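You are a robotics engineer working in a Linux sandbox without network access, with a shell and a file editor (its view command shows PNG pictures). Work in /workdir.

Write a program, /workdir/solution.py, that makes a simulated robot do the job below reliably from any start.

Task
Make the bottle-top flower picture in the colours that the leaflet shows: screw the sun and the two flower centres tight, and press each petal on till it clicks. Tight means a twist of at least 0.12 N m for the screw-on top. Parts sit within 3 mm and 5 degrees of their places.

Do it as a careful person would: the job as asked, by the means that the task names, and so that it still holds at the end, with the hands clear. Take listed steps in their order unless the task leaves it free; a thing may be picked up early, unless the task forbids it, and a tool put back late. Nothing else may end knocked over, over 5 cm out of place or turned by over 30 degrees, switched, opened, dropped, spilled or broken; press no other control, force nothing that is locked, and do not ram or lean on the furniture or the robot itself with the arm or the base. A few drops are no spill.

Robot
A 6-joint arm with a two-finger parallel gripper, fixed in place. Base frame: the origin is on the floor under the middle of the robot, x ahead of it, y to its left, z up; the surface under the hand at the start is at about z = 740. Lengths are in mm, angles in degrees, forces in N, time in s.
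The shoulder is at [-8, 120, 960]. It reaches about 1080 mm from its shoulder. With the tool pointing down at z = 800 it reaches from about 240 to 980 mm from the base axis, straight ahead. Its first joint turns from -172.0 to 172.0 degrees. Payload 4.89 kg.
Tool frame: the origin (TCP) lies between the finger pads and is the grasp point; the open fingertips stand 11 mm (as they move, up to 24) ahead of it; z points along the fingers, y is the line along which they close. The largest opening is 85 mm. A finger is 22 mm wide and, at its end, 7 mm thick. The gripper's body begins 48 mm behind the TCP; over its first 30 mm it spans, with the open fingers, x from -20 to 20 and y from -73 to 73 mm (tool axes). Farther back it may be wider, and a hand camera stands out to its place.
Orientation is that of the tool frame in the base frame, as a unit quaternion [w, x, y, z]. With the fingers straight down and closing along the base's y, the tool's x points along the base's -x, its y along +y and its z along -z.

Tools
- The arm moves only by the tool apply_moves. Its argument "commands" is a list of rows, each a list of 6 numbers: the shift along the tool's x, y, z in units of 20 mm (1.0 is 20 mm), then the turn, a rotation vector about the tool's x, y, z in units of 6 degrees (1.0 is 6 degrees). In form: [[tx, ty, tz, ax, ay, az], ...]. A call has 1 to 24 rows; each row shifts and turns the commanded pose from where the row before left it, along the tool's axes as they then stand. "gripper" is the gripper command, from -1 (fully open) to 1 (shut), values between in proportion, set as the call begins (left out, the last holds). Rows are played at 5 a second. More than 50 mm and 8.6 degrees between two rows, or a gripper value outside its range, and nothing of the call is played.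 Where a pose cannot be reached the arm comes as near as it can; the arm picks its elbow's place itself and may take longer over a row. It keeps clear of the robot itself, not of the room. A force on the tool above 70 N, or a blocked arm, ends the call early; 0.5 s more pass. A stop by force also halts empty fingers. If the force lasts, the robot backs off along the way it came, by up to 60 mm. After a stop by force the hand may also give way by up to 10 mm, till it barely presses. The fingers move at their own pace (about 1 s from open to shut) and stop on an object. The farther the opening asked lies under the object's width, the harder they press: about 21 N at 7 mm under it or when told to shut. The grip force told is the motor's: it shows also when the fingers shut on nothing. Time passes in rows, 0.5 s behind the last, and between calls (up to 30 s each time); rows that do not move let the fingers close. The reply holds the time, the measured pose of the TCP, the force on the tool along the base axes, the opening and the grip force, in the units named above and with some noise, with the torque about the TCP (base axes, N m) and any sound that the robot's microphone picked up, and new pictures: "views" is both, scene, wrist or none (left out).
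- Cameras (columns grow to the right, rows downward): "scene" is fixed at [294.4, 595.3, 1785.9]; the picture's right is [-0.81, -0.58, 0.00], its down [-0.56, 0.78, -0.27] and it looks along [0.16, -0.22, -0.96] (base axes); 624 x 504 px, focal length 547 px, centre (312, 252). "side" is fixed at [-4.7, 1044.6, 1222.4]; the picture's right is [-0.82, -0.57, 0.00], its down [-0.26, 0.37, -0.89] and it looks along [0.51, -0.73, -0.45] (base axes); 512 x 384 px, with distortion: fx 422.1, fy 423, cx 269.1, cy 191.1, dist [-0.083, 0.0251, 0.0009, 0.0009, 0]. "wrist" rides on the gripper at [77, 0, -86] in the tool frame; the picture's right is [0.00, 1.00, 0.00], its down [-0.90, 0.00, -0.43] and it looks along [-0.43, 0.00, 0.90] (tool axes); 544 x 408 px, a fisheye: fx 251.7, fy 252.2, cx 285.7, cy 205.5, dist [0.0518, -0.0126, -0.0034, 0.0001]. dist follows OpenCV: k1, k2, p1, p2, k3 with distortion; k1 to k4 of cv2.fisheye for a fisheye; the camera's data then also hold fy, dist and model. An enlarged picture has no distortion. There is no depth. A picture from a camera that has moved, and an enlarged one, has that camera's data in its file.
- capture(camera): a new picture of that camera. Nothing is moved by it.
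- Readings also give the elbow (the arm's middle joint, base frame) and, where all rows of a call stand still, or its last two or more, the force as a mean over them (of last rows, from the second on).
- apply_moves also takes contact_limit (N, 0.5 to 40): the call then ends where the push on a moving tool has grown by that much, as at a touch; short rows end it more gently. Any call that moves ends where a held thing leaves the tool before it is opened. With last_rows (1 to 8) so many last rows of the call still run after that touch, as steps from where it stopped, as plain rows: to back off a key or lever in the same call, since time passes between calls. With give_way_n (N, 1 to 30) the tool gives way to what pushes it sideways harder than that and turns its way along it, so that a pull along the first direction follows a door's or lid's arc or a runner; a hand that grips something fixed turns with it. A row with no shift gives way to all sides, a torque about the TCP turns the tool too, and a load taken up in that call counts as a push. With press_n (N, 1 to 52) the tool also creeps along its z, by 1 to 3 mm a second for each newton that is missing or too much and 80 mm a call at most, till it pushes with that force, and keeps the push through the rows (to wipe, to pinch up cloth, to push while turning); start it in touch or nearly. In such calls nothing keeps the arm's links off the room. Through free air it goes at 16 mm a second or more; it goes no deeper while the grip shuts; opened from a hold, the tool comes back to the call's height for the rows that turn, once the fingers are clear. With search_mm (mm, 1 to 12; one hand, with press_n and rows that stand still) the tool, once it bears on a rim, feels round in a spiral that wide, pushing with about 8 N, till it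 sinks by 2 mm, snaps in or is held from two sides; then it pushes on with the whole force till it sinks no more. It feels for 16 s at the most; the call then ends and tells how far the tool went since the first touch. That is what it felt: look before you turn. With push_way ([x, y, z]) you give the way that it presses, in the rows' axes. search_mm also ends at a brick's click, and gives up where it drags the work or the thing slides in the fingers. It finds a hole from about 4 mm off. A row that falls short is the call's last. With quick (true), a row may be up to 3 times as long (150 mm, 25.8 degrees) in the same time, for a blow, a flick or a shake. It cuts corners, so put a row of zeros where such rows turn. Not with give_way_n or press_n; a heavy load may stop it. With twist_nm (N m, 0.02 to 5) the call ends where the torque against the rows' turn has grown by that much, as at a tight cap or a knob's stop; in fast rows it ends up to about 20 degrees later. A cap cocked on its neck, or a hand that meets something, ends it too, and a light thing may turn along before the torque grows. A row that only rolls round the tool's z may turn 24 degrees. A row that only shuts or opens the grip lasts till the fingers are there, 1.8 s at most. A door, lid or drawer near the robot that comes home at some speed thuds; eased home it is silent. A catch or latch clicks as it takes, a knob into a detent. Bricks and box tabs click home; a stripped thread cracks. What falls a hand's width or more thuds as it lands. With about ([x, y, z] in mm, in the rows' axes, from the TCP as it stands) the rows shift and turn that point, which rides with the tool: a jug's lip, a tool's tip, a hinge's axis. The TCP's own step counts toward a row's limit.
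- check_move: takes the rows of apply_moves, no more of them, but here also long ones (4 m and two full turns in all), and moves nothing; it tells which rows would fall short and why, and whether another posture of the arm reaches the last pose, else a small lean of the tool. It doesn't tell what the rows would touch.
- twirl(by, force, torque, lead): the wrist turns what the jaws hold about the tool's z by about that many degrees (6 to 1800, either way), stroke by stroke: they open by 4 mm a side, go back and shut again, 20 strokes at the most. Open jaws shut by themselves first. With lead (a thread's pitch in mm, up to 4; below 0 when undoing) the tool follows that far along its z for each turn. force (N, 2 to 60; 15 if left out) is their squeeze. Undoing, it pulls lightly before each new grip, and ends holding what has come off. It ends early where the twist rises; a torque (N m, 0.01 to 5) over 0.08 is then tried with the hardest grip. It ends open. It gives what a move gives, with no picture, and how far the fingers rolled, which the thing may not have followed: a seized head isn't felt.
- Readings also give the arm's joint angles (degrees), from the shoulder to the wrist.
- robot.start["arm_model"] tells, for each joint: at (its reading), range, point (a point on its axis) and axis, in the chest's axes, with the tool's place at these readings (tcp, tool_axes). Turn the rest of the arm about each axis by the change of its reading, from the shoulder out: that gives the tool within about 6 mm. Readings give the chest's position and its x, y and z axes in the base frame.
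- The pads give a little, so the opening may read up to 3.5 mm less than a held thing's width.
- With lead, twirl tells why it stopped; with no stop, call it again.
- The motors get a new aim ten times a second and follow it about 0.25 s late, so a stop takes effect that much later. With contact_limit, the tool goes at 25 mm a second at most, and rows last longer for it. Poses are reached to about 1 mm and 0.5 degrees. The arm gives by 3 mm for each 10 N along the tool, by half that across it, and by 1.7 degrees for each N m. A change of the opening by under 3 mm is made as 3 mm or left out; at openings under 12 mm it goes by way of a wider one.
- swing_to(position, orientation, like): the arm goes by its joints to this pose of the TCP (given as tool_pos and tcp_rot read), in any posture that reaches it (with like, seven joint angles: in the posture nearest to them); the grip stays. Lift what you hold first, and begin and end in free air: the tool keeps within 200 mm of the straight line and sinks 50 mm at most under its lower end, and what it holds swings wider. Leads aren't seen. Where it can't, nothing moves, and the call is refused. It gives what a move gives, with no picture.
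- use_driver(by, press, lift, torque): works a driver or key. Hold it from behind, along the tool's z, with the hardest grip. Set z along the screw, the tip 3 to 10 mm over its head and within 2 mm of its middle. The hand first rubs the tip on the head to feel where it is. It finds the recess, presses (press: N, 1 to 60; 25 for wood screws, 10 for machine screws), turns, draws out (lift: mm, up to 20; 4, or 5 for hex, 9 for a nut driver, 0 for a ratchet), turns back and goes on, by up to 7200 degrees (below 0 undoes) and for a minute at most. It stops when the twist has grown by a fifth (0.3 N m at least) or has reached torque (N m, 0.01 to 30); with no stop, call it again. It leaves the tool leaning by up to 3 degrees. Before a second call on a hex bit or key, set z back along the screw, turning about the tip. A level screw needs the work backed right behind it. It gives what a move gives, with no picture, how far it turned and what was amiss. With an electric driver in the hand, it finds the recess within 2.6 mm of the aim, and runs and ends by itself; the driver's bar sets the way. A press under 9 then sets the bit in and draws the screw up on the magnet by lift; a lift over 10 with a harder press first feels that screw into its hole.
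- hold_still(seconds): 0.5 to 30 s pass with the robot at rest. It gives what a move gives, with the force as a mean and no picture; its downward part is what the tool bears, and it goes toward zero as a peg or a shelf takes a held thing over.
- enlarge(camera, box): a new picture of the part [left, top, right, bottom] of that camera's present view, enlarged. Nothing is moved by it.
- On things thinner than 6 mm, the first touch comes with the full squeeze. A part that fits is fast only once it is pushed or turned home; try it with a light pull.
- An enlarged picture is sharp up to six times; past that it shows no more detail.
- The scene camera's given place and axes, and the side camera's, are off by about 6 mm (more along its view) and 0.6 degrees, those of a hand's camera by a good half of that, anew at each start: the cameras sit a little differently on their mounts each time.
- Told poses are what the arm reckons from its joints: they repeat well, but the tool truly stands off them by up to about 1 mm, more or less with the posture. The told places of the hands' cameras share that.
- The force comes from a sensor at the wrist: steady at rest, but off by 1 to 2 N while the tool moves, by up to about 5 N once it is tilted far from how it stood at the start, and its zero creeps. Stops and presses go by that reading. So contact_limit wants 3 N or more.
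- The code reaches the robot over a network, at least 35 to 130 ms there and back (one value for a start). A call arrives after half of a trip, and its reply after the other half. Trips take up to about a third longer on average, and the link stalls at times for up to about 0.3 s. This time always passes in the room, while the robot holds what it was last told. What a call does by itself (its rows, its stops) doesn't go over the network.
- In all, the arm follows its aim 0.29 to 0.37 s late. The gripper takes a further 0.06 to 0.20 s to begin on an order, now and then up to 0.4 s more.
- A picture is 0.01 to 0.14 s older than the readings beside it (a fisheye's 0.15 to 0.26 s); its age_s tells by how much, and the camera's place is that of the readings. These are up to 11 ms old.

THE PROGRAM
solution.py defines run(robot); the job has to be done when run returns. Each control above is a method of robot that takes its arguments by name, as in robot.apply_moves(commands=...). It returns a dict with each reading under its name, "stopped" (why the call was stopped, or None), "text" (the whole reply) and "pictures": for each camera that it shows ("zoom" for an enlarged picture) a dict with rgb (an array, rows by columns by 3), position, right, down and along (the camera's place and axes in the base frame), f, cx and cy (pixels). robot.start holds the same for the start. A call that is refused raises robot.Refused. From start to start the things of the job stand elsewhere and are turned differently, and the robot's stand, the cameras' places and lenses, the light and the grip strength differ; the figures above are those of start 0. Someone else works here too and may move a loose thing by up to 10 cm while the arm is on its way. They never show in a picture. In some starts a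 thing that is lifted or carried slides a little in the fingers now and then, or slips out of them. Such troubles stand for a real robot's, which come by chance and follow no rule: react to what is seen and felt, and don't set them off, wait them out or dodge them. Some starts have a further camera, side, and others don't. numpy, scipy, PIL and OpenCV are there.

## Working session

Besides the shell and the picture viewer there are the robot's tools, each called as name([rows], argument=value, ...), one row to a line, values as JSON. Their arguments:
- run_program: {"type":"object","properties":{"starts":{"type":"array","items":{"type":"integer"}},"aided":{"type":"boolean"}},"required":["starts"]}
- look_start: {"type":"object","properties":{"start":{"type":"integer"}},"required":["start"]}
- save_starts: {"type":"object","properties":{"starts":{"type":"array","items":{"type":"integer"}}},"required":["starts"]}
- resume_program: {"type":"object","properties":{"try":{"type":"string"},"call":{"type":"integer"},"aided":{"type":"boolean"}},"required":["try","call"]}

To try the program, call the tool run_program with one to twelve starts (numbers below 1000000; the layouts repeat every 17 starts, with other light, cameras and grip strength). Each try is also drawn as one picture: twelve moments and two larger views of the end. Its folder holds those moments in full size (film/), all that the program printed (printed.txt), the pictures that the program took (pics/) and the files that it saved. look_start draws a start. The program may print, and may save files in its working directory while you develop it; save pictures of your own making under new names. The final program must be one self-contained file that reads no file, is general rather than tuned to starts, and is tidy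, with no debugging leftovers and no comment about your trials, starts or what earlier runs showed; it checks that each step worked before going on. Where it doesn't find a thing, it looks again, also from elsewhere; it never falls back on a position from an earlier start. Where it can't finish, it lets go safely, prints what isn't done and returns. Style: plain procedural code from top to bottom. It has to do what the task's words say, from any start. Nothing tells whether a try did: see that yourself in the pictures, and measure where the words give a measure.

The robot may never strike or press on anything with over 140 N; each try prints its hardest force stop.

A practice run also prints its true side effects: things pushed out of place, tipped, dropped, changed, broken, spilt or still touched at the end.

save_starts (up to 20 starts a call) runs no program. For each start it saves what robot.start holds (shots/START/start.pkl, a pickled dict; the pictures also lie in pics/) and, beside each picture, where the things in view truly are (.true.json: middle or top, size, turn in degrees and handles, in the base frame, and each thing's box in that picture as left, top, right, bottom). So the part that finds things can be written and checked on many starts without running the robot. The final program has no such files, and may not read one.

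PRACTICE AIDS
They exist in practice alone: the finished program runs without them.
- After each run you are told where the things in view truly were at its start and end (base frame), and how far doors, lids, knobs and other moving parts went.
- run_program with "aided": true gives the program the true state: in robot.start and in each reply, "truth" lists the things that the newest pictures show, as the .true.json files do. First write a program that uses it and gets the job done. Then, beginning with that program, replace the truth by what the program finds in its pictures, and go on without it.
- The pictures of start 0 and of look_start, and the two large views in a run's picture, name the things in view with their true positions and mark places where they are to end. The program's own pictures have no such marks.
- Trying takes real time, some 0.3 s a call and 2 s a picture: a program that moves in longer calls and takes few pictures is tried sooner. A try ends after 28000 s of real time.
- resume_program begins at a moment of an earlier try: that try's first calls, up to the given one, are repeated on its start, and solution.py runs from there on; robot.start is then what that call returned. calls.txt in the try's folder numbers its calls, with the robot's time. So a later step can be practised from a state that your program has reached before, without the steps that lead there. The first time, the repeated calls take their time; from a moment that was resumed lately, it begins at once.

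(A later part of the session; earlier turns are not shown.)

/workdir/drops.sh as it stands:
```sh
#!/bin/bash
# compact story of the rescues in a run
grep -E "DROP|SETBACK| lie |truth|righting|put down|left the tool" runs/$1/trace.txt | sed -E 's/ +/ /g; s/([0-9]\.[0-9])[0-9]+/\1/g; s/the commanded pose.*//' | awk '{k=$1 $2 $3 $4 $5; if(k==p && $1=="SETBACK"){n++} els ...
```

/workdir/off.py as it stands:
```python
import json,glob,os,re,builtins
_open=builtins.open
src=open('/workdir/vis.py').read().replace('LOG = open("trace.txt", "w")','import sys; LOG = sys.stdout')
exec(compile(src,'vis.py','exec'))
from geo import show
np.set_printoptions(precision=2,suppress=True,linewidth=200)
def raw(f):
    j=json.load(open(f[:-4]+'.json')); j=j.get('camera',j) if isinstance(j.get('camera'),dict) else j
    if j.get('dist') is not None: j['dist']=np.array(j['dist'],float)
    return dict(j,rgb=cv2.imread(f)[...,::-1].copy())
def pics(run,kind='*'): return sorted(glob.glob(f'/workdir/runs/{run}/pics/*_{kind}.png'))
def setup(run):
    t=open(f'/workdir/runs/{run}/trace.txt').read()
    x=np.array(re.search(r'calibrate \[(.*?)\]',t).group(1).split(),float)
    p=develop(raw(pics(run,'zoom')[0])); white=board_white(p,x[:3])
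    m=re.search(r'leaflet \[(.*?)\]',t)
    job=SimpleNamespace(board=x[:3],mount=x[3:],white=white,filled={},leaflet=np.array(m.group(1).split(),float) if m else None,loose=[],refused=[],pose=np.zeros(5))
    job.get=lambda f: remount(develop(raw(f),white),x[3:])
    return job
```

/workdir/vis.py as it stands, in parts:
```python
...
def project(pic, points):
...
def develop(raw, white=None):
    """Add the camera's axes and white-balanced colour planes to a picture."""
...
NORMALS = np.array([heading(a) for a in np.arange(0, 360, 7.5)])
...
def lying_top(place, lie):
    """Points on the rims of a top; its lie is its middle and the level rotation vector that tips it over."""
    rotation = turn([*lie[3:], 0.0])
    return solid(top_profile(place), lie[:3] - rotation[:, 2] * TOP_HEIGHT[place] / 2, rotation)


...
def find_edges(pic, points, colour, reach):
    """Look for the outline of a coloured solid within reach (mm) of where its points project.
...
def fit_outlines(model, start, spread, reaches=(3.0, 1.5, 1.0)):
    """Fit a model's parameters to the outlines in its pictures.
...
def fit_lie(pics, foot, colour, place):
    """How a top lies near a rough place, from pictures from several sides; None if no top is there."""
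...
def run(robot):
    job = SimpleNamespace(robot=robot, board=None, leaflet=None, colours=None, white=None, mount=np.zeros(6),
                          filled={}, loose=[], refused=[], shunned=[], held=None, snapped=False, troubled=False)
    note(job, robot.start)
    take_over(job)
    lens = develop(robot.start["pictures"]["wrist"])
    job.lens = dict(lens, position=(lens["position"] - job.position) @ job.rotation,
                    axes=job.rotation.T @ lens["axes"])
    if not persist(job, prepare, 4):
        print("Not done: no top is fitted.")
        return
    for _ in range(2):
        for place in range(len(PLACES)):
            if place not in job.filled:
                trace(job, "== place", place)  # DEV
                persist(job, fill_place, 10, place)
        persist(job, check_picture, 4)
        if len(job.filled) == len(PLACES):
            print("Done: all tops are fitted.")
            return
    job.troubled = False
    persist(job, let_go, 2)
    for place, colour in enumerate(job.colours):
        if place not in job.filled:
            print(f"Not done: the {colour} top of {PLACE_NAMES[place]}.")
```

run_program(starts=[6,13,2,8], aided=true)

```text
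start 6: the program ran to its end; ended at 2861 s after 1508 calls; force stops 0; side effects: none; picture: runs/024_start6/film.png
truly, at the start (base frame, mm): screw-on top middle [644.0, 594.0, 747.0], turned -170.0 degrees; screw-on top middle [716.0, -12.0, 747.0], turned 7.0 degrees; screw-on top middle [414.0, 157.0, 747.0], turned 2.0 degrees; press-on top middle [793.0, 513.0, 746.0], turned -39.0 degrees; press-on top middle [740.0, -64.0, 746.0], turned -113.0 degrees; press-on top middle [500.0, 586.0, 746.0], turned 147.0 degrees; press-on top middle [532.0, 506.0, 746.0], turned -49.0 degrees; press-on top middle [563.0, -21.0, 746.0], turned 46.0 degrees; press-on top middle [428.0, 421.0, 746.0], turned 2.0 degrees; press-on top middle [646.0, -43.0, 746.0], turned -162.0 degrees; press-on top middle [452.0, -106.0, 746.0], turned -45.0 degrees; press-on top middle [322.0, 520.0, 746.0], turned 50.0 degrees; press-on top middle [375.0, 273.0, 746.0], turned -96.0 degrees; picture board middle [598.0, 250.0, 757.0], turned -90.0 degrees; flower picture leaflet middle [850.0, 248.0, 873.0], turned -91.0 degrees
truly, at the end (base frame, mm): screw-on top middle [617.0, 347.0, 770.0], turned -4.0 degrees; screw-on top middle [584.0, 213.0, 770.0], turned -175.0 degrees; screw-on top middle [664.0, 124.0, 770.0], turned -18.0 degrees; press-on top middle [659.0, 347.0, 766.0], turned -105.0 degrees; press-on top middle [630.0, 387.0, 766.0], turned -62.0 degrees; press-on top middle [498.0, 593.0, 746.0], turned 150.0 degrees; press-on top middle [506.0, 564.0, 746.0], turned 69.0 degrees; press-on top middle [630.0, 307.0, 766.0], turned 74.0 degrees; press-on top middle [626.0, 212.0, 766.0], turned 46.0 degrees; press-on top middle [597.0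, 173.0, 766.0], turned 53.0 degrees; press-on top middle [551.0, 237.0, 766.0], turned 92.0 degrees; press-on top middle [550.0, 188.0, 766.0], turned 7.0 degrees; press-on top middle [598.0, 252.0, 766.0], turned 154.0 degrees; picture board middle [597.0, 252.0, 757.0], turned -90.0 degrees; flower picture leaflet middle [850.0, 248.0, 873.0], turned -91.0 degrees
The leaflet shows: orange, white, yellow, purple, pink, purple, purple, pink, red, blue, red, red, blue
Not done: the purple top of a left petal.
Not done: the purple top of a left petal.

start 13: the program ran to its end; ended at 1450 s after 726 calls; force stops 0; side effects: none; picture: runs/024_start13/film.png
truly, at the start (base frame, mm): screw-on top middle [676.0, -306.0, 747.0], turned -56.0 degrees; screw-on top middle [207.0, -621.0, 747.0], turned 10.0 degrees; screw-on top middle [274.0, -583.0, 747.0], turned -87.0 degrees; press-on top middle [861.0, -347.0, 746.0], turned -18.0 degrees; press-on top middle [150.0, -526.0, 746.0], turned 81.0 degrees; press-on top middle [489.0, -271.0, 746.0], turned 73.0 degrees; press-on top middle [536.0, -170.0, 746.0], turned 71.0 degrees; press-on top middle [262.0, -847.0, 746.0], turned -38.0 degrees; press-on top middle [640.0, -114.0, 746.0], turned -2.0 degrees; press-on top middle [345.0, -763.0, 746.0], turned -73.0 degrees; press-on top middle [286.0, -468.0, 746.0], turned 22.0 degrees; press-on top middle [345.0, -380.0, 746.0], turned 59.0 degrees; press-on top middle [630.0, -217.0, 746.0], turned -105.0 degrees; spindle gear middle [734.0, -154.0, 769.0], turned -135.0 degrees; double gear middle [837.0, -129.0, 755.0], turned -135.0 degrees
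truly, at the end (base frame, mm): screw-on top middle [578.0, -437.0, 770.0], turned 94.0 degrees; screw-on top middle [457.0, -505.0, 770.0], turned 100.0 degrees; screw-on top middle [446.0, -623.0, 770.0], turned -88.0 degrees; press-on top middle [537.0, -429.0, 766.0], turned -21.0 degrees; press-on top middle [616.0, -420.0, 766.0], turned 158.0 degrees; press-on top middle [606.0, -468.0, 766.0], turned 51.0 degrees; press-on top middle [573.0, -395.0, 766.0], turned 55.0 degrees; press-on top middle [557.0, -474.0, 766.0], turned -35.0 degrees; press-on top middle [416.0, -496.0, 766.0], turned -26.0 degrees; press-on top middle [436.0, -541.0, 766.0], turned -73.0 degrees; press-on top middle [452.0, -463.0, 766.0], turned 45.0 degrees; press-on top middle [485.0, -536.0, 766.0], turned 70.0 degrees; press-on top middle [495.0, -487.0, 766.0], turned -31.0 degrees; picture board middle [494.0, -486.0, 757.0], turned -138.0 degrees; flower picture leaflet middle [693.0, -649.0, 873.0], turned -138.0 degrees
The leaflet shows: orange, white, yellow, purple, pink, purple, purple, pink, red, blue, red, red, blue
Done: all tops are fitted.

start 2: the program ran to its end; ended at 2929 s after 1382 calls; force stops 0; side effects: none; picture: runs/024_start2/film.png
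truly, at the start (base frame, mm): screw-on top middle [708.0, 638.0, 747.0], turned 1.0 degrees; screw-on top middle [493.0, 313.0, 747.0], turned 139.0 degrees; screw-on top middle [512.0, -12.0, 747.0], turned 96.0 degrees; press-on top middle [471.0, 601.0, 746.0], turned -103.0 degrees; press-on top middle [776.0, -45.0, 746.0], turned 178.0 degrees; press-on top middle [780.0, 667.0, 746.0], turned -144.0 degrees; press-on top middle [524.0, 399.0, 746.0], turned -149.0 degrees; press-on top middle [737.0, 51.0, 746.0], turned -131.0 degrees; press-on top middle [808.0, 599.0, 746.0], turned -161.0 degrees; press-on top middle [900.0, 40.0, 746.0], turned 5.0 degrees; press-on top middle [596.0, 37.0, 746.0], turned -50.0 degrees; press-on top middle [632.0, 614.0, 746.0], turned -65.0 degrees; press-on top middle [539.0, 453.0, 746.0], turned -103.0 degrees; picture board middle [698.0, 350.0, 757.0], turned -90.0 degrees
truly, at the end (base frame, mm): screw-on top middle [721.0, 443.0, 770.0], turned -165.0 degrees; screw-on top middle [682.0, 310.0, 770.0], turned -40.0 degrees; screw-on top middle [757.0, 218.0, 770.0], turned 117.0 degrees; press-on top middle [686.0, 421.0, 766.0], turned 51.0 degrees; press-on top middle [732.0, 403.0, 766.0], turned -80.0 degrees; press-on top middle [688.0, 470.0, 766.0], turned 174.0 degrees; press-on top middle [763.0, 441.0, 766.0], turned -156.0 degrees; press-on top middle [736.0, 483.0, 766.0], turned -110.0 degrees; press-on top middle [649.0, 337.0, 766.0], turned 158.0 degrees; press-on top middle [692.0, 270.0, 766.0], turned -26.0 degrees; press-on top middle [646.0, 288.0, 766.0], turned -96.0 degrees; press-on top middle [724.0, 308.0, 766.0], turned -85.0 degrees; press-on top middle [697.0, 350.0, 766.0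], turned 27.0 degrees; picture board middle [696.0, 350.0, 757.0], turned -93.0 degrees; flower picture leaflet middle [979.0, 345.0, 873.0], turned -91.0 degrees
The leaflet shows: orange, white, yellow, purple, pink, purple, purple, pink, red, blue, red, red, blue
Done: all tops are fitted.

start 8: the program ran to its end; ended at 1954 s after 1001 calls; force stops 0; side effects: none; picture: runs/024_start8/film.png
truly, at the start (base frame, mm): screw-on top middle [599.0, 709.0, 747.0], turned 0.0 degrees; screw-on top middle [444.0, 133.0, 747.0], turned -162.0 degrees; screw-on top middle [671.0, 120.0, 747.0], turned 100.0 degrees; press-on top middle [512.0, 712.0, 746.0], turned -114.0 degrees; press-on top middle [399.0, 318.0, 746.0], turned 99.0 degrees; press-on top middle [809.0, 708.0, 746.0], turned -61.0 degrees; press-on top middle [426.0, 591.0, 746.0], turned 20.0 degrees; press-on top middle [698.0, 184.0, 746.0], turned -11.0 degrees; press-on top middle [369.0, 591.0, 746.0], turned -175.0 degrees; press-on top middle [509.0, 179.0, 746.0], turned 78.0 degrees; press-on top middle [607.0, 92.0, 746.0], turned -119.0 degrees; press-on top middle [426.0, 399.0, 746.0], turned -165.0 degrees; press-on top middle [434.0, 511.0, 746.0], turned 94.0 degrees; picture board middle [598.0, 400.0, 757.0], turned -90.0 degrees
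truly, at the end (base frame, mm): screw-on top middle [620.0, 495.0, 770.0], turned 176.0 degrees; screw-on top middle [584.0, 361.0, 770.0], turned 38.0 degrees; screw-on top middle [661.0, 270.0, 770.0], turned -112.0 degrees; press-on top middle [662.0, 493.0, 766.0], turned -133.0 degrees; press-on top middle [634.0, 534.0, 766.0], turned 105.0 degrees; press-on top middle [585.0, 471.0, 766.0], turned 46.0 degrees; press-on top middle [587.0, 521.0, 766.0], turned -25.0 degrees; press-on top middle [632.0, 454.0, 766.0], turned 74.0 degrees; press-on top middle [551.0, 387.0, 766.0], turned 136.0 degrees; press-on top middle [596.0, 321.0, 766.0], turned 36.0 degrees; press-on top middle [549.0, 337.0, 766.0], turned -109.0 degrees; press-on top middle [626.0, 360.0, 766.0], turned -178.0 degrees; press-on top middle [598.0, 400.0, 766.0], turned 25.0 degrees; picture board middle [597.0, 400.0, 757.0], turned -92.0 degrees; flower picture leaflet middle [877.0, 349.0, 873.0], turned -91.0 degrees
The leaflet shows: orange, white, yellow, purple, pink, purple, purple, pink, red, blue, red, red, blue
Done: all tops are fitted.
```

```bash
cd /workdir && ./drops.sh 024_start6 110 | head -120
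```

```text
 DROP [414.3 157.1 796.5]
 SETBACK the top didn't screw down [665.7 122.1 803.4 146.9 -0.4]
 put down [497.7 8.9 770.9 135. 0. ] 80.0
 DROP [584. 448.6 841.8]
 SETBACK the petal didn't click [660.3 345.7 800.4 20.8 0.0]
 put down [657.9 489.5 766.4 15. 0. ] 80.0
 DROP [563. -19.8 847.7]
 SETBACK the pink top has been moved [559.5 -27.7 791. -18. 0. ]
 lie purple [509.4 551.4 746.0 33.8 -78.8] [0.8 0.6 0.5] [-2.4 -0.8 6.0]
 truth [509.0, 551.0, 746.0] 180
 righting [509.4 551.4 746.0] [-0.9 -0.3 0.0] [503.9 549.0 767. 24. 0. ] 60.0
 SETBACK the fingers missed the purple top [504. 549. 775.3 24.1 0.2]
 SETBACK no purple top lies where one seemed to be [509.4 551.4 847. 39. 0. ]
  x2
 SETBACK no loose purple top is to be seen [ 646.3 -270.9 1060. -24.8 0. ]
 SETBACK no purple top lies where one seemed to be [486.5 579.3 847. 42. 0. ]
  x1
 SETBACK no loose purple top is to be seen [ 643.3 -271.3 1060. -24.9 0. ]
 SETBACK no purple top lies where one seemed to be [486.5 579.3 847. 42. 0. ]
  x1
 SETBACK no loose purple top is to be seen [ 645.6 -270.5 1060. -24.7 0. ]
 SETBACK no purple top lies where one seemed to be [487.6 579.9 847. 42. 0. ]
  x1
 SETBACK no loose purple top is to be seen [ 645.1 -270.7 1060. -24.8 0. ]
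 SETBACK no purple top lies where one seemed to be [487.6 579.9 847. 42. 0. ]
  x1
 SETBACK no loose purple top is to be seen [ 645.2 -270.7 1060. -24.8 0. ]
 SETBACK no purple top lies where one seemed to be [487.5 579.9 847. 42. 0. ]
  x1
 SETBACK no loose purple top is to be seen [ 644.1 -270.8 1060. -24.8 0. ]
 DROP [629.9 305.9 817.3]
 lie pink [630.1 306.3 767.3 0.3 -1.1] [1. 1. 1.] [ 0.0 -0.1 7.3]
 truth [630.0, 306.0, 767.0] 0
 righting [630.1 306.3 767.3] [-0.0 -0.0 1. ] [630.1 306.3 787. -45. 0. ] 0.5
 put down [658.2 489.1 765.7 315. 0.5] 80.0
 DROP [627.7 211. 813.9]
 lie red [627.7 211.1 767.3 0.9 -1.9] [1. 1. 1.] [0.8 0.8 7.3]
 truth [627.0, 211.0, 767.0] 0
 righting [627.7 211.1 767.3] [ 0.0 0.0 -1. ] [ 631.6 213.7 788.3 -147. -21. ] 60.0
 SETBACK the fallen top is stuck [ 646.3 223.4 835.2 -146.9 -20.8]
 SETBACK the petal didn't go onto its peg [627.5 214. 800.1 6.3 0.1 ]
 put down [596.2 9.5 766.8 0. 0. ] 80.0
 SETBACK the petal didn't go onto its peg [626.9 207.3 800.7 6.1 0.2]
 put down [596.5 9.1 767.3 0. 0. ] 80.0
 SETBACK the petal didn't go onto its peg [630.1 215.3 799.9 6.0 -0.4]
 put down [598.0 11.2 767. 0. 0. ] 80.0
 SETBACK the petal didn't go onto its peg [622.1 205.9 800.3 5.6 -0.3]
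 put down [597.6 10.7 767.1 0. 0. ] 80.0
 SETBACK the petal didn't go onto its peg [630.5 215.5 800.3 6.0 -0.0]
 put down [600. 11.9 767. 0. 0. ] 80.0
 SETBACK the petal didn't go onto its peg [631.7 209. 800.7 5.9 0.3]
 put down [599.3 11.1 767. 0. 0. ] 80.0
 SETBACK the petal didn't go onto its peg [631.1 212.4 800.2 5.6 -0.6]
 put down [617.9 11.4 767. 0. 0. ] 80.0
 SETBACK the petal didn't go onto its peg [627.7 216.1 800.4 6.0 0.2]
 put down [596.1 11.3 767.3 0. 0. ] 80.0
 DROP [519.2 251.9 840.8]
 lie blue [450.3 265.3 748.7 -3.2 -41.0] [0.6 0.7 0.7] [-3.0 -0.4 8.7]
 truth [451.0, 265.0, 746.0] 180
 righting [450.3 265.3 748.7] [ 0.6 -0.0 -0.7] [450.3 265.3 767. 177. 0. ] 60.0
 put down [408.8 184.5 754.9 120. 60. ] 57.9
 lie blue [421.9 161.6 747.5 22.3 -58.3] [0.7 0.7 0.7] [-2.5 -0.4 7.5]
 truth [422.0, 162.0, 746.0] 180
 righting [421.9 161.6 747.5] [ 0.8 0.3 -0.4] [ 426.7 164.0 768.4 -153. -24. ] 60.0
 put down [416.0 171.2 753.3 270. 60. ] 54.7
 lie blue [417.7 192.0 754.6 -90.3 1.4 ] [0.8 1. 1. ] [-4.4 -0.2 14.6]
 truth [417.0, 192.0, 755.0] 90
 righting [417.7 192.0 754.6] [ 0.0 1. -0.0] [417.7 192.0 771.6 -90. 0. ] 60.0
 put down [416.3 197.1 754.6 270. 60. ] 57.3
 lie red [627.7 212.5 767.3 0.1 -0.1] [1. 1. 0.8] [0.7 1.6 7.3]
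 truth [627.0, 212.0, 767.0] 0
 righting [627.7 212.5 767.3] [-0. -0. 1.] [627.7 212.5 787. -3. 0. ] 0.1
 SETBACK the fallen top is stuck [627.4 212. 836.8 -2.7 0.0]
 DROP [622.2 188.6 835. ]
 lie blue [609.9 134.3 767.0 19.5 -86.5 ] [0.8 0.5 0.6] [-0.2 -0.8 7.0]
 truth [610.0, 134.0, 766.0] 180
 righting [609.9 134.3 767.0] [ 0.9 0.2 -0.0] [ 609.9 134.3 787. -165. 0. ] 60.0
 put down [638.4 1.9 756.7 210. 60. ] 60.7
 lie blue [671.5 14.9 747.2 19.8 -58.8] [0.9 0.7 0.7] [-0.9 -0.1 7.2]
 truth [671.0, 15.0, 746.0] 180
 righting [671.5 14.9 747.2] [-0.8 -0.2 0.4] [671.5 14.9 767. 18. 0. ] 60.0
 put down [610.3 7.0 755.7 345. 60. ] 59.5
 lie blue [582.1 16.2 746.5 -10.0 90.5] [0.8 0.8 0.5] [-0.1 0.5 6.5]
 truth [580.0, 16.0, 746.0] 180
 righting [582.1 16.2 746.5] [-0.9 -0.1 0.0] [588.0 16.9 767. 6. 0. ] 60.0
 put down [573.5 6.1 751.3 345. 60. ] 50.6
 lie blue [538.8 13.3 746.8 -1.9 -4.8] [0.7 0.8 0.7] [-1.2 0.1 6.8]
 truth [538.0, 13.0, 746.0] 180
 righting [538.8 13.3 746.8] [ 0.0 -0.0 -1. ] [542.1 11.1 768.2 147. -18. ] 60.0
 put down [580.2 -2.9 754.5 225. 60. ] 57.1
 lie blue [593.5 8.5 754.8 -63.7 63.3] [1. 0.9 1. ] [-4.2 1.6 14.8]
 truth [593.0, 8.0, 755.0] 90
 righting [593.5 8.5 754.8] [-0.7 -0.7 -0. ] [593.5 8.5 771.8 45. 0. ] 60.0
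 put down [588.4 7.7 754.8 345. 60. ] 57.7
 lie blue [577.5 11.4 745.6 -11. -86.2] [1. 0.7 0.7] [-1.8 0.5 5.6]
 truth [577.0, 11.0, 746.0] 180
 righting [577.5 11.4 745.6] [-0.9 0.1 0.0] [577.5 11.4 767. -9. 0. ] 60.0
 put down [571.8 6.8 756.5 345. 60. ] 60.5
 SETBACK the top won't stand upright [637.9 -11. 805.7 -15.2 59.8]
 lie blue [538.9 14.3 746.2 -10.4 -62.0] [0.8 0.8 0.8] [-1.4 0.5 6.2]
 truth [538.0, 14.0, 746.0] 180
 righting [538.9 14.3 746.2] [ 0.8 -0.1 -0.4] [553.9 11.9 764.3 -9. 57. ] -27.0
 put down [498.6 -39.8 762.9 330. -27. ] 80.0
 lie blue [511.7 -45.1 754.9 -45.7 -77.3] [0.9 1. 0.8] [-4.2 1.7 14.9]
 truth [512.0, -46.0, 755.0] 90
 righting [511.7 -45.1 754.9] [ 0.8 -0.5 -0. ] [517.6 -48.5 773.1 -30. 30. ] -27.0
 put down [504.0 17.6 761.7 330. -27. ] 80.0
 SETBACK no purple top lies where one seemed to be [503.1 580.8 847. 42. 0. ]
 SETBACK no loose purple top is to be seen [ 646.2 -270.0 1060. -24.7 0. ]
 SETBACK no purple top lies where one seemed to be [488.6 580.4 847. 42. 0. ]
  x1
 SETBACK no loose purple top is to be seen [ 641.7 -269.8 1060. -24.8 0. ]
 SETBACK no purple top lies where one seemed to be [486.5 579.3 847. 42. 0. ]
  x1
 SETBACK no loose purple top is to be seen [ 642.8 -269.7 1060. -24.8 0. ]
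 SETBACK no purple top lies where one seemed to be [487.5 579.9 847. 42. 0. ]
  x1
 SETBACK no loose purple top is to be seen [ 642.3 -270.0 1060. -24.8 0. ]
 SETBACK no purple top lies where one seemed to be [487.5 579.9 847. 42. 0. ]
  x1
```

```bash
cd /workdir && grep -E "SETBACK|FAULT|== place|DROP" runs/024_start2/trace.txt | sed -E 's/ +/ /g; s/\[.*//' | awk '{printf "%s;", $0} END{print ""}' | sed 's/SETBACK the held thing left the tool ;//g; s/== place/\n==/g'
```

```text
 
== 0; DROP ;  SETBACK the fallen top is stuck ; FAULT screw; SETBACK the top didn't screw down ; 
== 1; 
== 2; DROP ;  
== 3; FAULT weak; FAULT deaf; SETBACK the petal didn't click ; 
== 4; DROP ;  
== 5; DROP ;  
== 6; DROP ;  
== 7; SETBACK the top has slid in the fingers ; DROP ;  SETBACK the fingers missed the pink top ; SETBACK the fingers missed the pink top ; SETBACK the fingers missed the pink top ; SETBACK the fingers missed the pink top ; SETBACK the fingers missed the pink top ; SETBACK the fingers missed the pink top ; SETBACK the fingers missed the pink top ; SETBACK the fingers missed the pink top ; 
== 8; DROP ;  
== 9; DROP ;  
== 10; DROP ;  
== 11; DROP ;  SETBACK the top has slipped out of the fingers ; SETBACK the top won't stand upright ; SETBACK the top won't stand upright ; 
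== 12; DROP ;  
== 7; SETBACK the fingers missed the pink top ; SETBACK the fingers missed the pink top ; SETBACK the fingers missed the pink top ; SETBACK the fingers missed the pink top ;
```

```bash
cd /workdir && cat > dumps.py <<'E'
from off import *
import pickle
def load(runs=None):
    out=[]
    for f in sorted(glob.glob('/workdir/runs/*/dump*.pkl')):
        if runs and not any(r in f for r in runs): continue
        d=pickle.load(open(f,'rb')); d['file']=f; out.append(d)
    return out
def redo(d): return [dict(develop(p,d['white']),position=p['position'],axes=p['axes']) for p in d['pics']]
E
python3 - <<'E'
from dumps import *
D=load()
import collections
print(collections.Counter((d['file'].split('/')[3],d['kind']) for d in D))
L=[d for d in D if d['kind']=='lie' and '024_start6' in d['file'] and d['truth']['tilt']==180][:4]
rows=[np.hstack([cv2.resize(p['rgb'],(300,300)) for p in d['pics']]) for d in L]
cv2.imwrite('my/ud.png',np.vstack(rows)[...,::-1])
print([(d['file'][-11:],d['truth']['centre'],d['colour']) for d in L])
E
grep -n -B12 -m1 "fingers missed" runs/024_start2/trace.txt | cut -c1-170;  grep -n -B8 -m1 "is stuck" runs/024_start2/trace.txt | cut -c1-170; grep -n -B6 -A8 "is stuck" runs/024_start6/trace.txt | cut -c1-170
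```

```text
Counter({('024_start2', 'lie'): 39, ('024_start2', 'end'): 39, ('024_start6', 'lie'): 22, ('024_start6', 'end'): 22, ('024_start8', 'lie'): 16, ('024_start8', 'end'): 16, ('021_start11', 'lie'): 10, ('021_start5', 'lie'): 10, ('021_start5', 'end'): 9, ('024_start13', 'lie'): 9, ('024_start13', 'end'): 9, ('021_start11', 'end'): 8, ('021_start13', 'lie'): 6, ('021_start13', 'end'): 6, ('021_start6', 'lie'): 3, ('021_start6', 'end'): 3})
[('dump000.pkl', [509.0, 551.0, 746.0], 'purple'), ('dump006.pkl', [451.0, 265.0, 746.0], 'blue'), ('dump008.pkl', [422.0, 162.0, 746.0], 'blue'), ('dump014.pkl', [610.0, 134.0, 766.0], 'blue')]
209-   top pink [743.68  86.73] [-0.04  0.07] [1.]
210-   dip 0.020760667
211-   grip [743.68  86.73 767.    -6.     0.  ] [41.]
212-   top pink [743.9   86.64] [ 0.22 -0.09] [1.]
213-   DROP [751.5 234.1 840.9]
214-   SETBACK the held thing left the tool [752.   232.7  840.8  -19.45  -0.13]
215-   top pink [717.   163.99] [-0.98 -0.1 ] [0.67]
216-   lie pink [715.48 163.3  747.96  28.04 -28.93] [0.79 0.92 0.33] [-2.5  -0.79  7.96]
217-   truth [715.0, 164.0, 746.0] 180
218-   dip 0.3251493
219-   righting [715.48 163.3  747.96] [ 0.46  0.45 -0.76] [ 715.48  163.3   767.   -135.      0.  ] 60.0
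220-   . 1085.4 [715.6, 163.2, 782.6] [-0.6, -0.8, 1.0] 38.1   stopped in row 16: touch
221:   SETBACK the fingers missed the pink top [ 715.6   163.2   783.1  -134.97   -0.06]
9-   board [ 0.09 -0.15 -0.04] [0.4 0.  0.  0.3 1.  0.6 1.  1.  1.  1. ]
10-   DROP [768.1 221.1 821.4]
11-   SETBACK the held thing left the tool [768.   221.2  821.5    5.96   0.12]
12-   lie orange [766.51 222.01 774.4    0.22  -1.29] [0.83 0.83 0.96] [-3.28  1.81 14.4 ]
13-   truth [766.0, 222.0, 774.0] 0
14-   dip 0.20202532
15-   righting [766.51 222.01 774.4 ] [-0.02 -0.    1.  ] [766.51 222.01 793.9   27.     0.  ] 1.25
16-   . 84.1 [766.0, 221.9, 794.9] [-0.5, -0.9, 0.3] 38.1   stopped in row 2: touch
17:   SETBACK the fallen top is stuck [765.89 221.85 844.9   26.71  -0.14]
191-   SETBACK the held thing left the tool [627.8  210.9  813.8    8.72  -0.12]
192-   lie red [627.76 211.16 767.34   0.96  -1.95] [1. 1. 1.] [0.87 0.83 7.34]
193-   truth [627.0, 211.0, 767.0] 0
194-   dip 0.4058057
195-   righting [627.76 211.16 767.34] [ 0.03  0.02 -1.  ] [ 631.69  213.71  788.35 -147.    -21.  ] 60.0
196-   . 1110.6 [631.5, 213.7, 788.5] [-2.2, -2.0, 0.3] 30.0   stopped in row 3: touch
197:   SETBACK the fallen top is stuck [ 646.38  223.4   835.24 -146.91  -20.81]
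198-   top red [ 451.8  -105.74] [-0.08  0.03] [1.]
199-   dip 0.106302455
200-   grip [ 451.8  -105.74  767.    -36.      0.  ] [41.]
201-   top red [ 452.1  -105.98] [ 0.3  -0.24] [1.]
202-   hold [ 0.24 -0.   20.8 ] [-0.16 -0.14] [1.]
203-   board [ 1.19 -0.24  0.06] [0.6 1.  0.  0.2 0.  0.  0.  0.8 0.  1.  1.  1.  1. ]
204-   . 1133.2 [627.1, 210.9, 800.3] [1.3, -0.9, 1.2] 29.6   stopped in row 5: touch
205-   rim 773.5 [0.01 0.15]
--
348-   == place 10
349-   lie red [627.7  212.5  767.36   0.19  -0.19] [1.   1.   0.81] [0.75 1.6  7.36]
350-   truth [627.0, 212.0, 767.0] 0
351-   dip 0.2211214
352-   righting [627.7  212.5  767.36] [-0. -0.  1.] [627.7 212.5 787.   -3.    0. ] 0.18
353-   . 1637.1 [627.4, 212.0, 786.8] [-0.5, -1.6, -0.9] 29.6   stopped in row 2: touch
354:   SETBACK the fallen top is stuck [627.41 212.   836.8   -2.75   0.01]
355-   top red [595.9   11.89] [-0.1   0.01] [1.]
356-   dip 0.107861206
357-   grip [595.9   11.89 767.   -12.     0.  ] [39.58]
358-   top red [595.97  11.53] [ 0.07 -0.36] [1.]
359-   hold [ 0.03  0.5  21.5 ] [-0.12  0.  ] [1.]
360-   board [ 0.01 -0.5  -0.15] [0.7 1.  0.  0.  0.  0.  0.  0.7 0.  1.  1.  1.  1. ]
361-   . 1657.4 [551.2, 237.6, 788.9] [0.8, -0.8, 0.2] 30.0   stopped in row 7: touch
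362-   rim 761.4 [-0.38  0.2 ]
--
490-   == place 8
491-   lie red [627.21 212.4  767.45   1.07  -0.09] [0.98 1.   1.  ] [0.39 0.64 7.45]
492-   truth [627.0, 212.0, 767.0] 0
493-   dip 0.39977095
494-   righting [627.21 212.4  767.45] [ 0.    0.02 -1.  ] [622.42 214.84 788.4  -27.   -24.  ] 60.0
495-   . 2531.3 [622.5, 214.6, 788.4] [1.4, -0.9, 1.0] 30.0   stopped in row 2: touch
496:   SETBACK the fallen top is stuck [604.37 223.78 834.09 -26.85 -23.98]
497-   SETBACK no red top lies where one seemed to be [510.26 667.51 847.    45.     0.  ]
498-   SETBACK the top is out of reach [510.26 667.51 847.    45.     0.  ]
499-   SETBACK no red top lies where one seemed to be [535.14 664.81 847.    45.     0.  ]
500-   lie red [627.8  212.67 767.4    0.73  -0.8 ] [0.98 1.   1.  ] [0.84 1.09 7.4 ]
501-   truth [627.0, 212.0, 767.0] 0
502-   dip 0.33560604
503-   righting [627.8  212.67 767.4 ] [ 0.01  0.01 -1.  ] [ 633.07  215.72  788.38 -150.    -27.  ] 60.0
504-   . 2575.5 [632.4, 215.5, 788.7] [-1.7, -1.7, 0.2] 30.0  pop stopped in row 2: touch
505:   SETBACK the fallen top is stuck [ 652.    226.82  833.29 -149.99  -26.91]
506-   lie red [627.26 212.72 767.49   1.23  -2.53] [0.98 1.   1.  ] [2.76 0.75 7.49]
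507-   truth [627.0, 212.0, 767.0] 0
508-   dip 0.40773565
509-   righting [627.26 212.72 767.49] [ 0.04  0.02 -1.  ] [ 631.18  215.27  788.35 -147.    -21.  ] 60.0
510-   put down [636.85 -19.81 754.47 210.    60.  ] 56.94
511-   . 2623.5 [637.0, -19.6, 764.8] [3.0, -1.6, 0.4] 30.0   stopped in row 13: touch
512-   top red [635.49 -20.15] [-0.57  0.21] [0.71]
513-   lie red [634.62 -19.55 747.19   0.19  -2.31] [0.62 0.79 0.9 ] [-1.44  0.81  7.19]
```

View /workdir/my/ud.png

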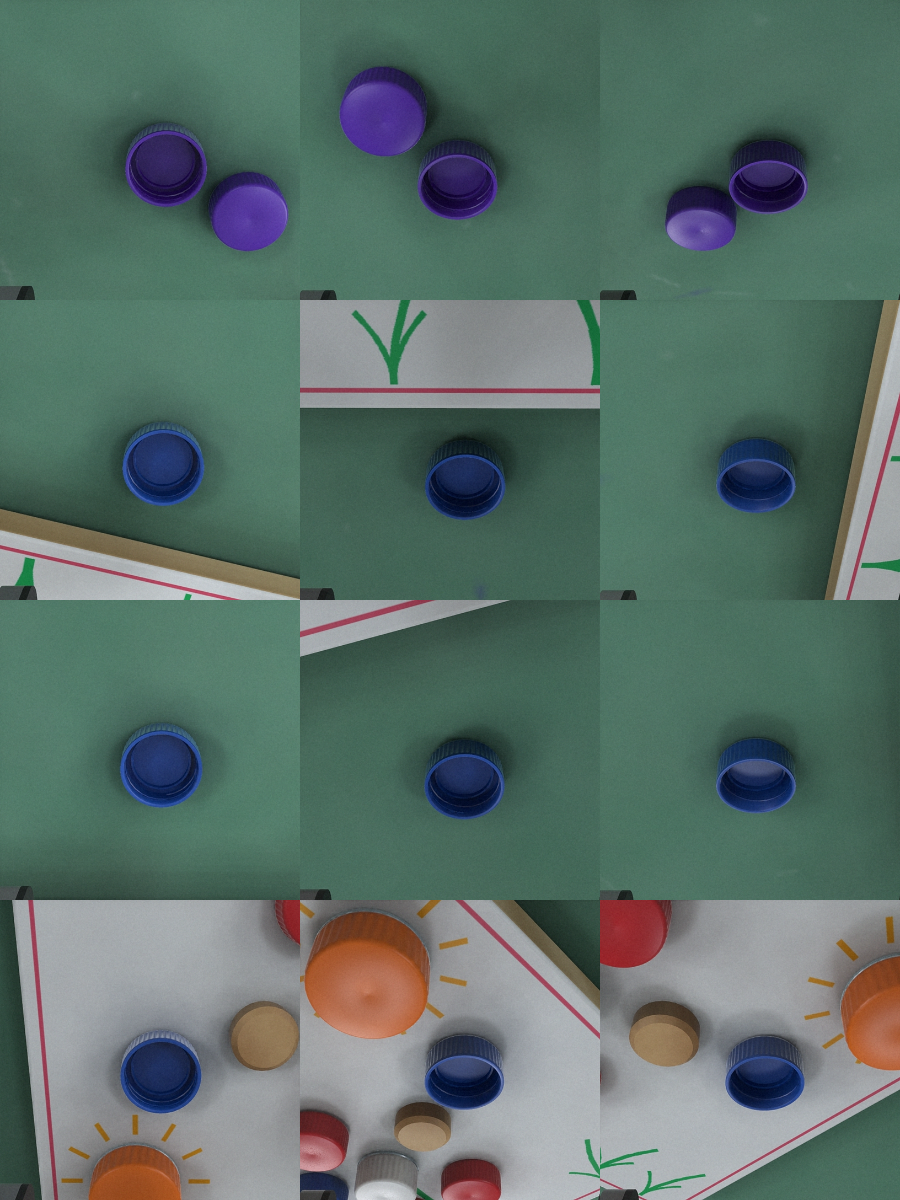

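```bash
cd /workdir && nproc && cat > ev_lie.py <<'E'
from dumps import *
import off, sys, time
from multiprocessing import Pool
D=[d for d in load() if d['kind']=='lie']
off.trace=lambda *a: None
def one(k):
    d=D[k]; P=redo(d); t=time.time()
    lie=off.fit_lie(P,np.array(d['what']),d['colour'],d['place'])
    T=d['truth']; far=np.linalg.norm(np.array(T['centre'][:2])-d['what'][:2])
    if lie is None: return k,None,None,far,time.time()-t
    tilt=np.linalg.norm(lie[3:5]); tilt=min(tilt,abs(180-tilt)); tt=min(T['tilt'],180-T['tilt'])
    return k,np.linalg.norm(lie[:3]-T['centre']),abs(tilt-tt),far,time.time()-t
if __name__=='__main__':
    with Pool(4) as p: R=p.map(one,range(len(D)))
    bad=0
    for k,e,a,far,t in R:
        d=D[k]
        if e is None or e>3 or a>12:
            bad+=1; print(k,d['file'][14:],d['colour'],d['truth']['centre'],d['truth']['tilt'],'far %.0f'%far,None if e is None else 'err %.1f ang %.0f'%(e,a))
    print(bad,'of',len(D),'time',np.mean([r[4] for r in R]))
E
OMP_NUM_THREADS=1 python3 ev_lie.py
```

```text
2
0 021_start11/dump000.pkl white [766.0, -328.0, 770.0] 0 far 136 None
1 021_start11/dump001.pkl white [766.0, -328.0, 770.0] 0 far 33 None
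4 021_start11/dump006.pkl purple [761.0, -105.0, 766.0] 0 far 9 err 12.8 ang 3
10 021_start13/dump000.pkl white [475.0, -559.0, 772.0] 21 far 4 err 1.0 ang 43
16 021_start5/dump000.pkl white [712.0, 171.0, 770.0] 0 far 33 None
22 021_start5/dump011.pkl red [480.0, 362.0, 746.0] 180 far 3 err 1.9 ang 90
23 021_start5/dump013.pkl red [464.0, 329.0, 746.0] 180 far 3 err 1.8 ang 86
29 024_start13/dump000.pkl white [455.0, -585.0, 767.0] 180 far 3 err 2.1 ang 77
40 024_start2/dump004.pkl purple [632.0, 569.0, 746.0] 180 far 3 err 2.9 ang 45
41 024_start2/dump006.pkl purple [527.0, 366.0, 746.0] 180 far 5 err 2.6 ang 89
42 024_start2/dump008.pkl purple [492.0, 344.0, 746.0] 180 far 2 err 3.2 ang 66
43 024_start2/dump010.pkl purple [418.0, 334.0, 746.0] 180 far 3 err 1.7 ang 65
45 024_start2/dump014.pkl pink [715.0, 164.0, 746.0] 180 far 3 err 2.1 ang 40
46 024_start2/dump016.pkl pink [715.0, 164.0, 746.0] 180 far 3 err 2.2 ang 41
47 024_start2/dump018.pkl pink [715.0, 164.0, 746.0] 180 far 3 err 2.5 ang 41
48 024_start2/dump020.pkl pink [715.0, 164.0, 746.0] 180 far 3 err 1.4 ang 62
49 024_start2/dump022.pkl pink [715.0, 164.0, 746.0] 180 far 3 err 2.0 ang 39
50 024_start2/dump024.pkl pink [715.0, 164.0, 746.0] 180 far 3 err 2.4 ang 41
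51 024_start2/dump026.pkl pink [715.0, 164.0, 746.0] 180 far 3 err 2.6 ang 40
52 024_start2/dump028.pkl pink [715.0, 164.0, 746.0] 180 far 3 err 2.3 ang 40
54 024_start2/dump032.pkl blue [493.0, 374.0, 746.0] 180 far 2 err 2.0 ang 42
55 024_start2/dump034.pkl blue [522.0, 341.0, 746.0] 180 far 3 err 1.5 ang 57
60 024_start2/dump044.pkl red [524.0, 114.0, 746.0] 180 far 3 err 1.5 ang 69
61 024_start2/dump046.pkl red [485.0, 121.0, 746.0] 180 far 3 err 1.7 ang 44
62 024_start2/dump048.pkl red [503.0, 79.0, 746.0] 180 far 3 err 1.5 ang 42
63 024_start2/dump050.pkl red [547.0, 105.0, 746.0] 180 far 3 err 1.9 ang 46
64 024_start2/dump052.pkl red [578.0, 107.0, 746.0] 180 far 4 err 2.0 ang 43
67 024_start2/dump058.pkl red [603.0, 54.0, 746.0] 180 far 3 err 2.0 ang 40
68 024_start2/dump060.pkl red [631.0, 83.0, 746.0] 180 far 3 err 3.7 ang 69
70 024_start2/dump064.pkl pink [715.0, 163.0, 746.0] 180 far 3 err 0.8 ang 85
71 024_start2/dump066.pkl pink [715.0, 163.0, 746.0] 180 far 3 err 2.1 ang 41
72 024_start2/dump068.pkl pink [715.0, 163.0, 746.0] 180 far 3 err 2.1 ang 41
73 024_start2/dump070.pkl pink [715.0, 163.0, 746.0] 180 far 3 err 2.3 ang 41
74 024_start2/dump072.pkl pink [715.0, 163.0, 746.0] 180 far 3 err 2.7 ang 39
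77 024_start6/dump000.pkl purple [509.0, 551.0, 746.0] 180 far 3 err 0.6 ang 86
80 024_start6/dump006.pkl blue [451.0, 265.0, 746.0] 180 far 2 err 2.8 ang 41
81 024_start6/dump008.pkl blue [422.0, 162.0, 746.0] 180 far 2 err 1.6 ang 62
84 024_start6/dump014.pkl blue [610.0, 134.0, 766.0] 180 far 1 err 1.1 ang 89
85 024_start6/dump016.pkl blue [671.0, 15.0, 746.0] 180 far 2 err 1.3 ang 62
86 024_start6/dump018.pkl blue [580.0, 16.0, 746.0] 180 far 2 err 2.2 ang 89
89 024_start6/dump024.pkl blue [577.0, 11.0, 746.0] 180 far 2 err 0.8 ang 87
90 024_start6/dump026.pkl blue [538.0, 14.0, 746.0] 180 far 2 err 1.0 ang 63
99 024_start8/dump000.pkl orange [581.0, 294.0, 767.0] 180 far 3 err 3.4 ang 65
105 024_start8/dump012.pkl purple [600.0, 614.0, 746.0] 180 far 4 err 3.2 ang 84
106 024_start8/dump014.pkl purple [568.0, 627.0, 746.0] 180 far 4 err 3.0 ang 37
107 024_start8/dump016.pkl purple [429.0, 713.0, 746.0] 180 far 4 err 3.2 ang 58
108 024_start8/dump018.pkl purple [816.0, 627.0, 746.0] 180 far 3 err 2.3 ang 39
111 024_start8/dump024.pkl pink [632.0, 534.0, 766.0] 0 far 19 err 13.6 ang 1
112 024_start8/dump026.pkl pink [634.0, 534.0, 766.0] 0 far 18 err 13.4 ang 1
49 of 115 time 3.487289476394653
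```

```bash
cd /workdir && cat > dbg_lie.py <<'E'
from dumps import *
import off
D=[d for d in load() if d['kind']=='lie']
off.trace=lambda *a: None
rows=[]
for k in (22,29,41,45,60,77,84,99):
    d=D[k]; P=redo(d); c=np.array(d['truth']['centre'],float); col,pl=d['colour'],d['place']
    out=[]
    for tip in ((0,0),(180,0)):
        x,sh=fit_outlines(lambda x:[(p,lying_top(pl,x),col) for p in P],np.r_[c,tip],np.array([10,10,10,60,60.]))
        out.append((x[:3]-c,x[3:]-tip,sh))
    print(k,col,out)
    if k in (41,45,84,29):
        ims=[]
        for p in P:
            pts=lying_top(pl,x); idx,dist,seen=find_edges(p,pts,col,2.0); px=project(p,pts)[idx]
            e=px+(dist-(px*NORMALS).sum(1))[:,None]*NORMALS; m=px.mean(0); h=np.ptp(px,axis=0).max()*0.7; s=300/(2*h)
            im=cv2.warpAffine(p['rgb'],np.array([[s,0,-s*(m[0]-h)],[0,s,-s*(m[1]-h)]]),(300,300))
            im=np.clip(im*1.6,0,255).astype(np.uint8)
            for a,b,ok in zip(px,e,seen):
                cv2.circle(im,tuple(((a-m+h)*s).astype(int).tolist()),1,(255,255,0),-1)
                if ok: cv2.circle(im,tuple(((b-m+h)*s).astype(int).tolist()),2,(0,255,0),1)
            ims.append(im)
        rows.append(np.hstack(ims))
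cv2.imwrite('my/ud.png',np.vstack(rows)[...,::-1])
E
python3 dbg_lie.py
```

```text
22 red [(array([0.63, 0.74, 1.82]), array([-0.89, -2.02]), array([0.65, 0.73, 0.75])), (array([0.55, 0.84, 0.19]), array([ -1.56, -10.23]), array([0.65, 0.73, 0.75]))]
29 white [(array([-1.19,  0.29,  0.23]), array([ 3.35, -1.95]), array([0.92, 0.81, 0.79])), (array([-0.93,  0.43, -1.35]), array([ 6.43, 15.85]), array([0.96, 0.9 , 0.71]))]
41 purple [(array([ 1.02, -0.61,  2.33]), array([-0.71, -3.52]), array([0.62, 0.69, 0.67])), (array([ 1.01, -0.5 ,  0.73]), array([-1.34,  1.51]), array([0.62, 0.69, 0.67]))]
45 pink [(array([ 0.76, -0.37,  2.32]), array([ 5.17, -0.05]), array([0.67, 0.75, 0.52])), (array([ 0.59, -0.34,  0.56]), array([ 0.37, 13.56]), array([0.67, 0.75, 0.52]))]
60 red [(array([ 0.96, -0.48,  1.78]), array([ 0.84, -1.23]), array([0.65, 0.73, 0.69])), (array([ 0.89, -0.35,  0.05]), array([-1.65, 14.21]), array([0.67, 0.69, 0.77]))]
77 purple [(array([0.91, 0.46, 1.56]), array([-0.08, -2.49]), array([0.6 , 0.46, 0.67])), (array([0.83, 0.49, 0.26]), array([1.17, 4.85]), array([0.79, 0.56, 0.75]))]
84 blue [(array([1.06, 0.45, 1.05]), array([-0.62, -4.76]), array([0.67, 0.67, 0.71])), (array([ 1.03,  0.45, -0.41]), array([-1.11,  5.59]), array([0.73, 0.73, 0.81]))]
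99 orange [(array([1.06, 1.74, 1.5 ]), array([ 2.51, -0.5 ]), array([0.62, 0.54, 0.67])), (array([1.02, 1.67, 0.04]), array([0.6 , 0.38]), array([0.62, 0.56, 0.67]))]
```

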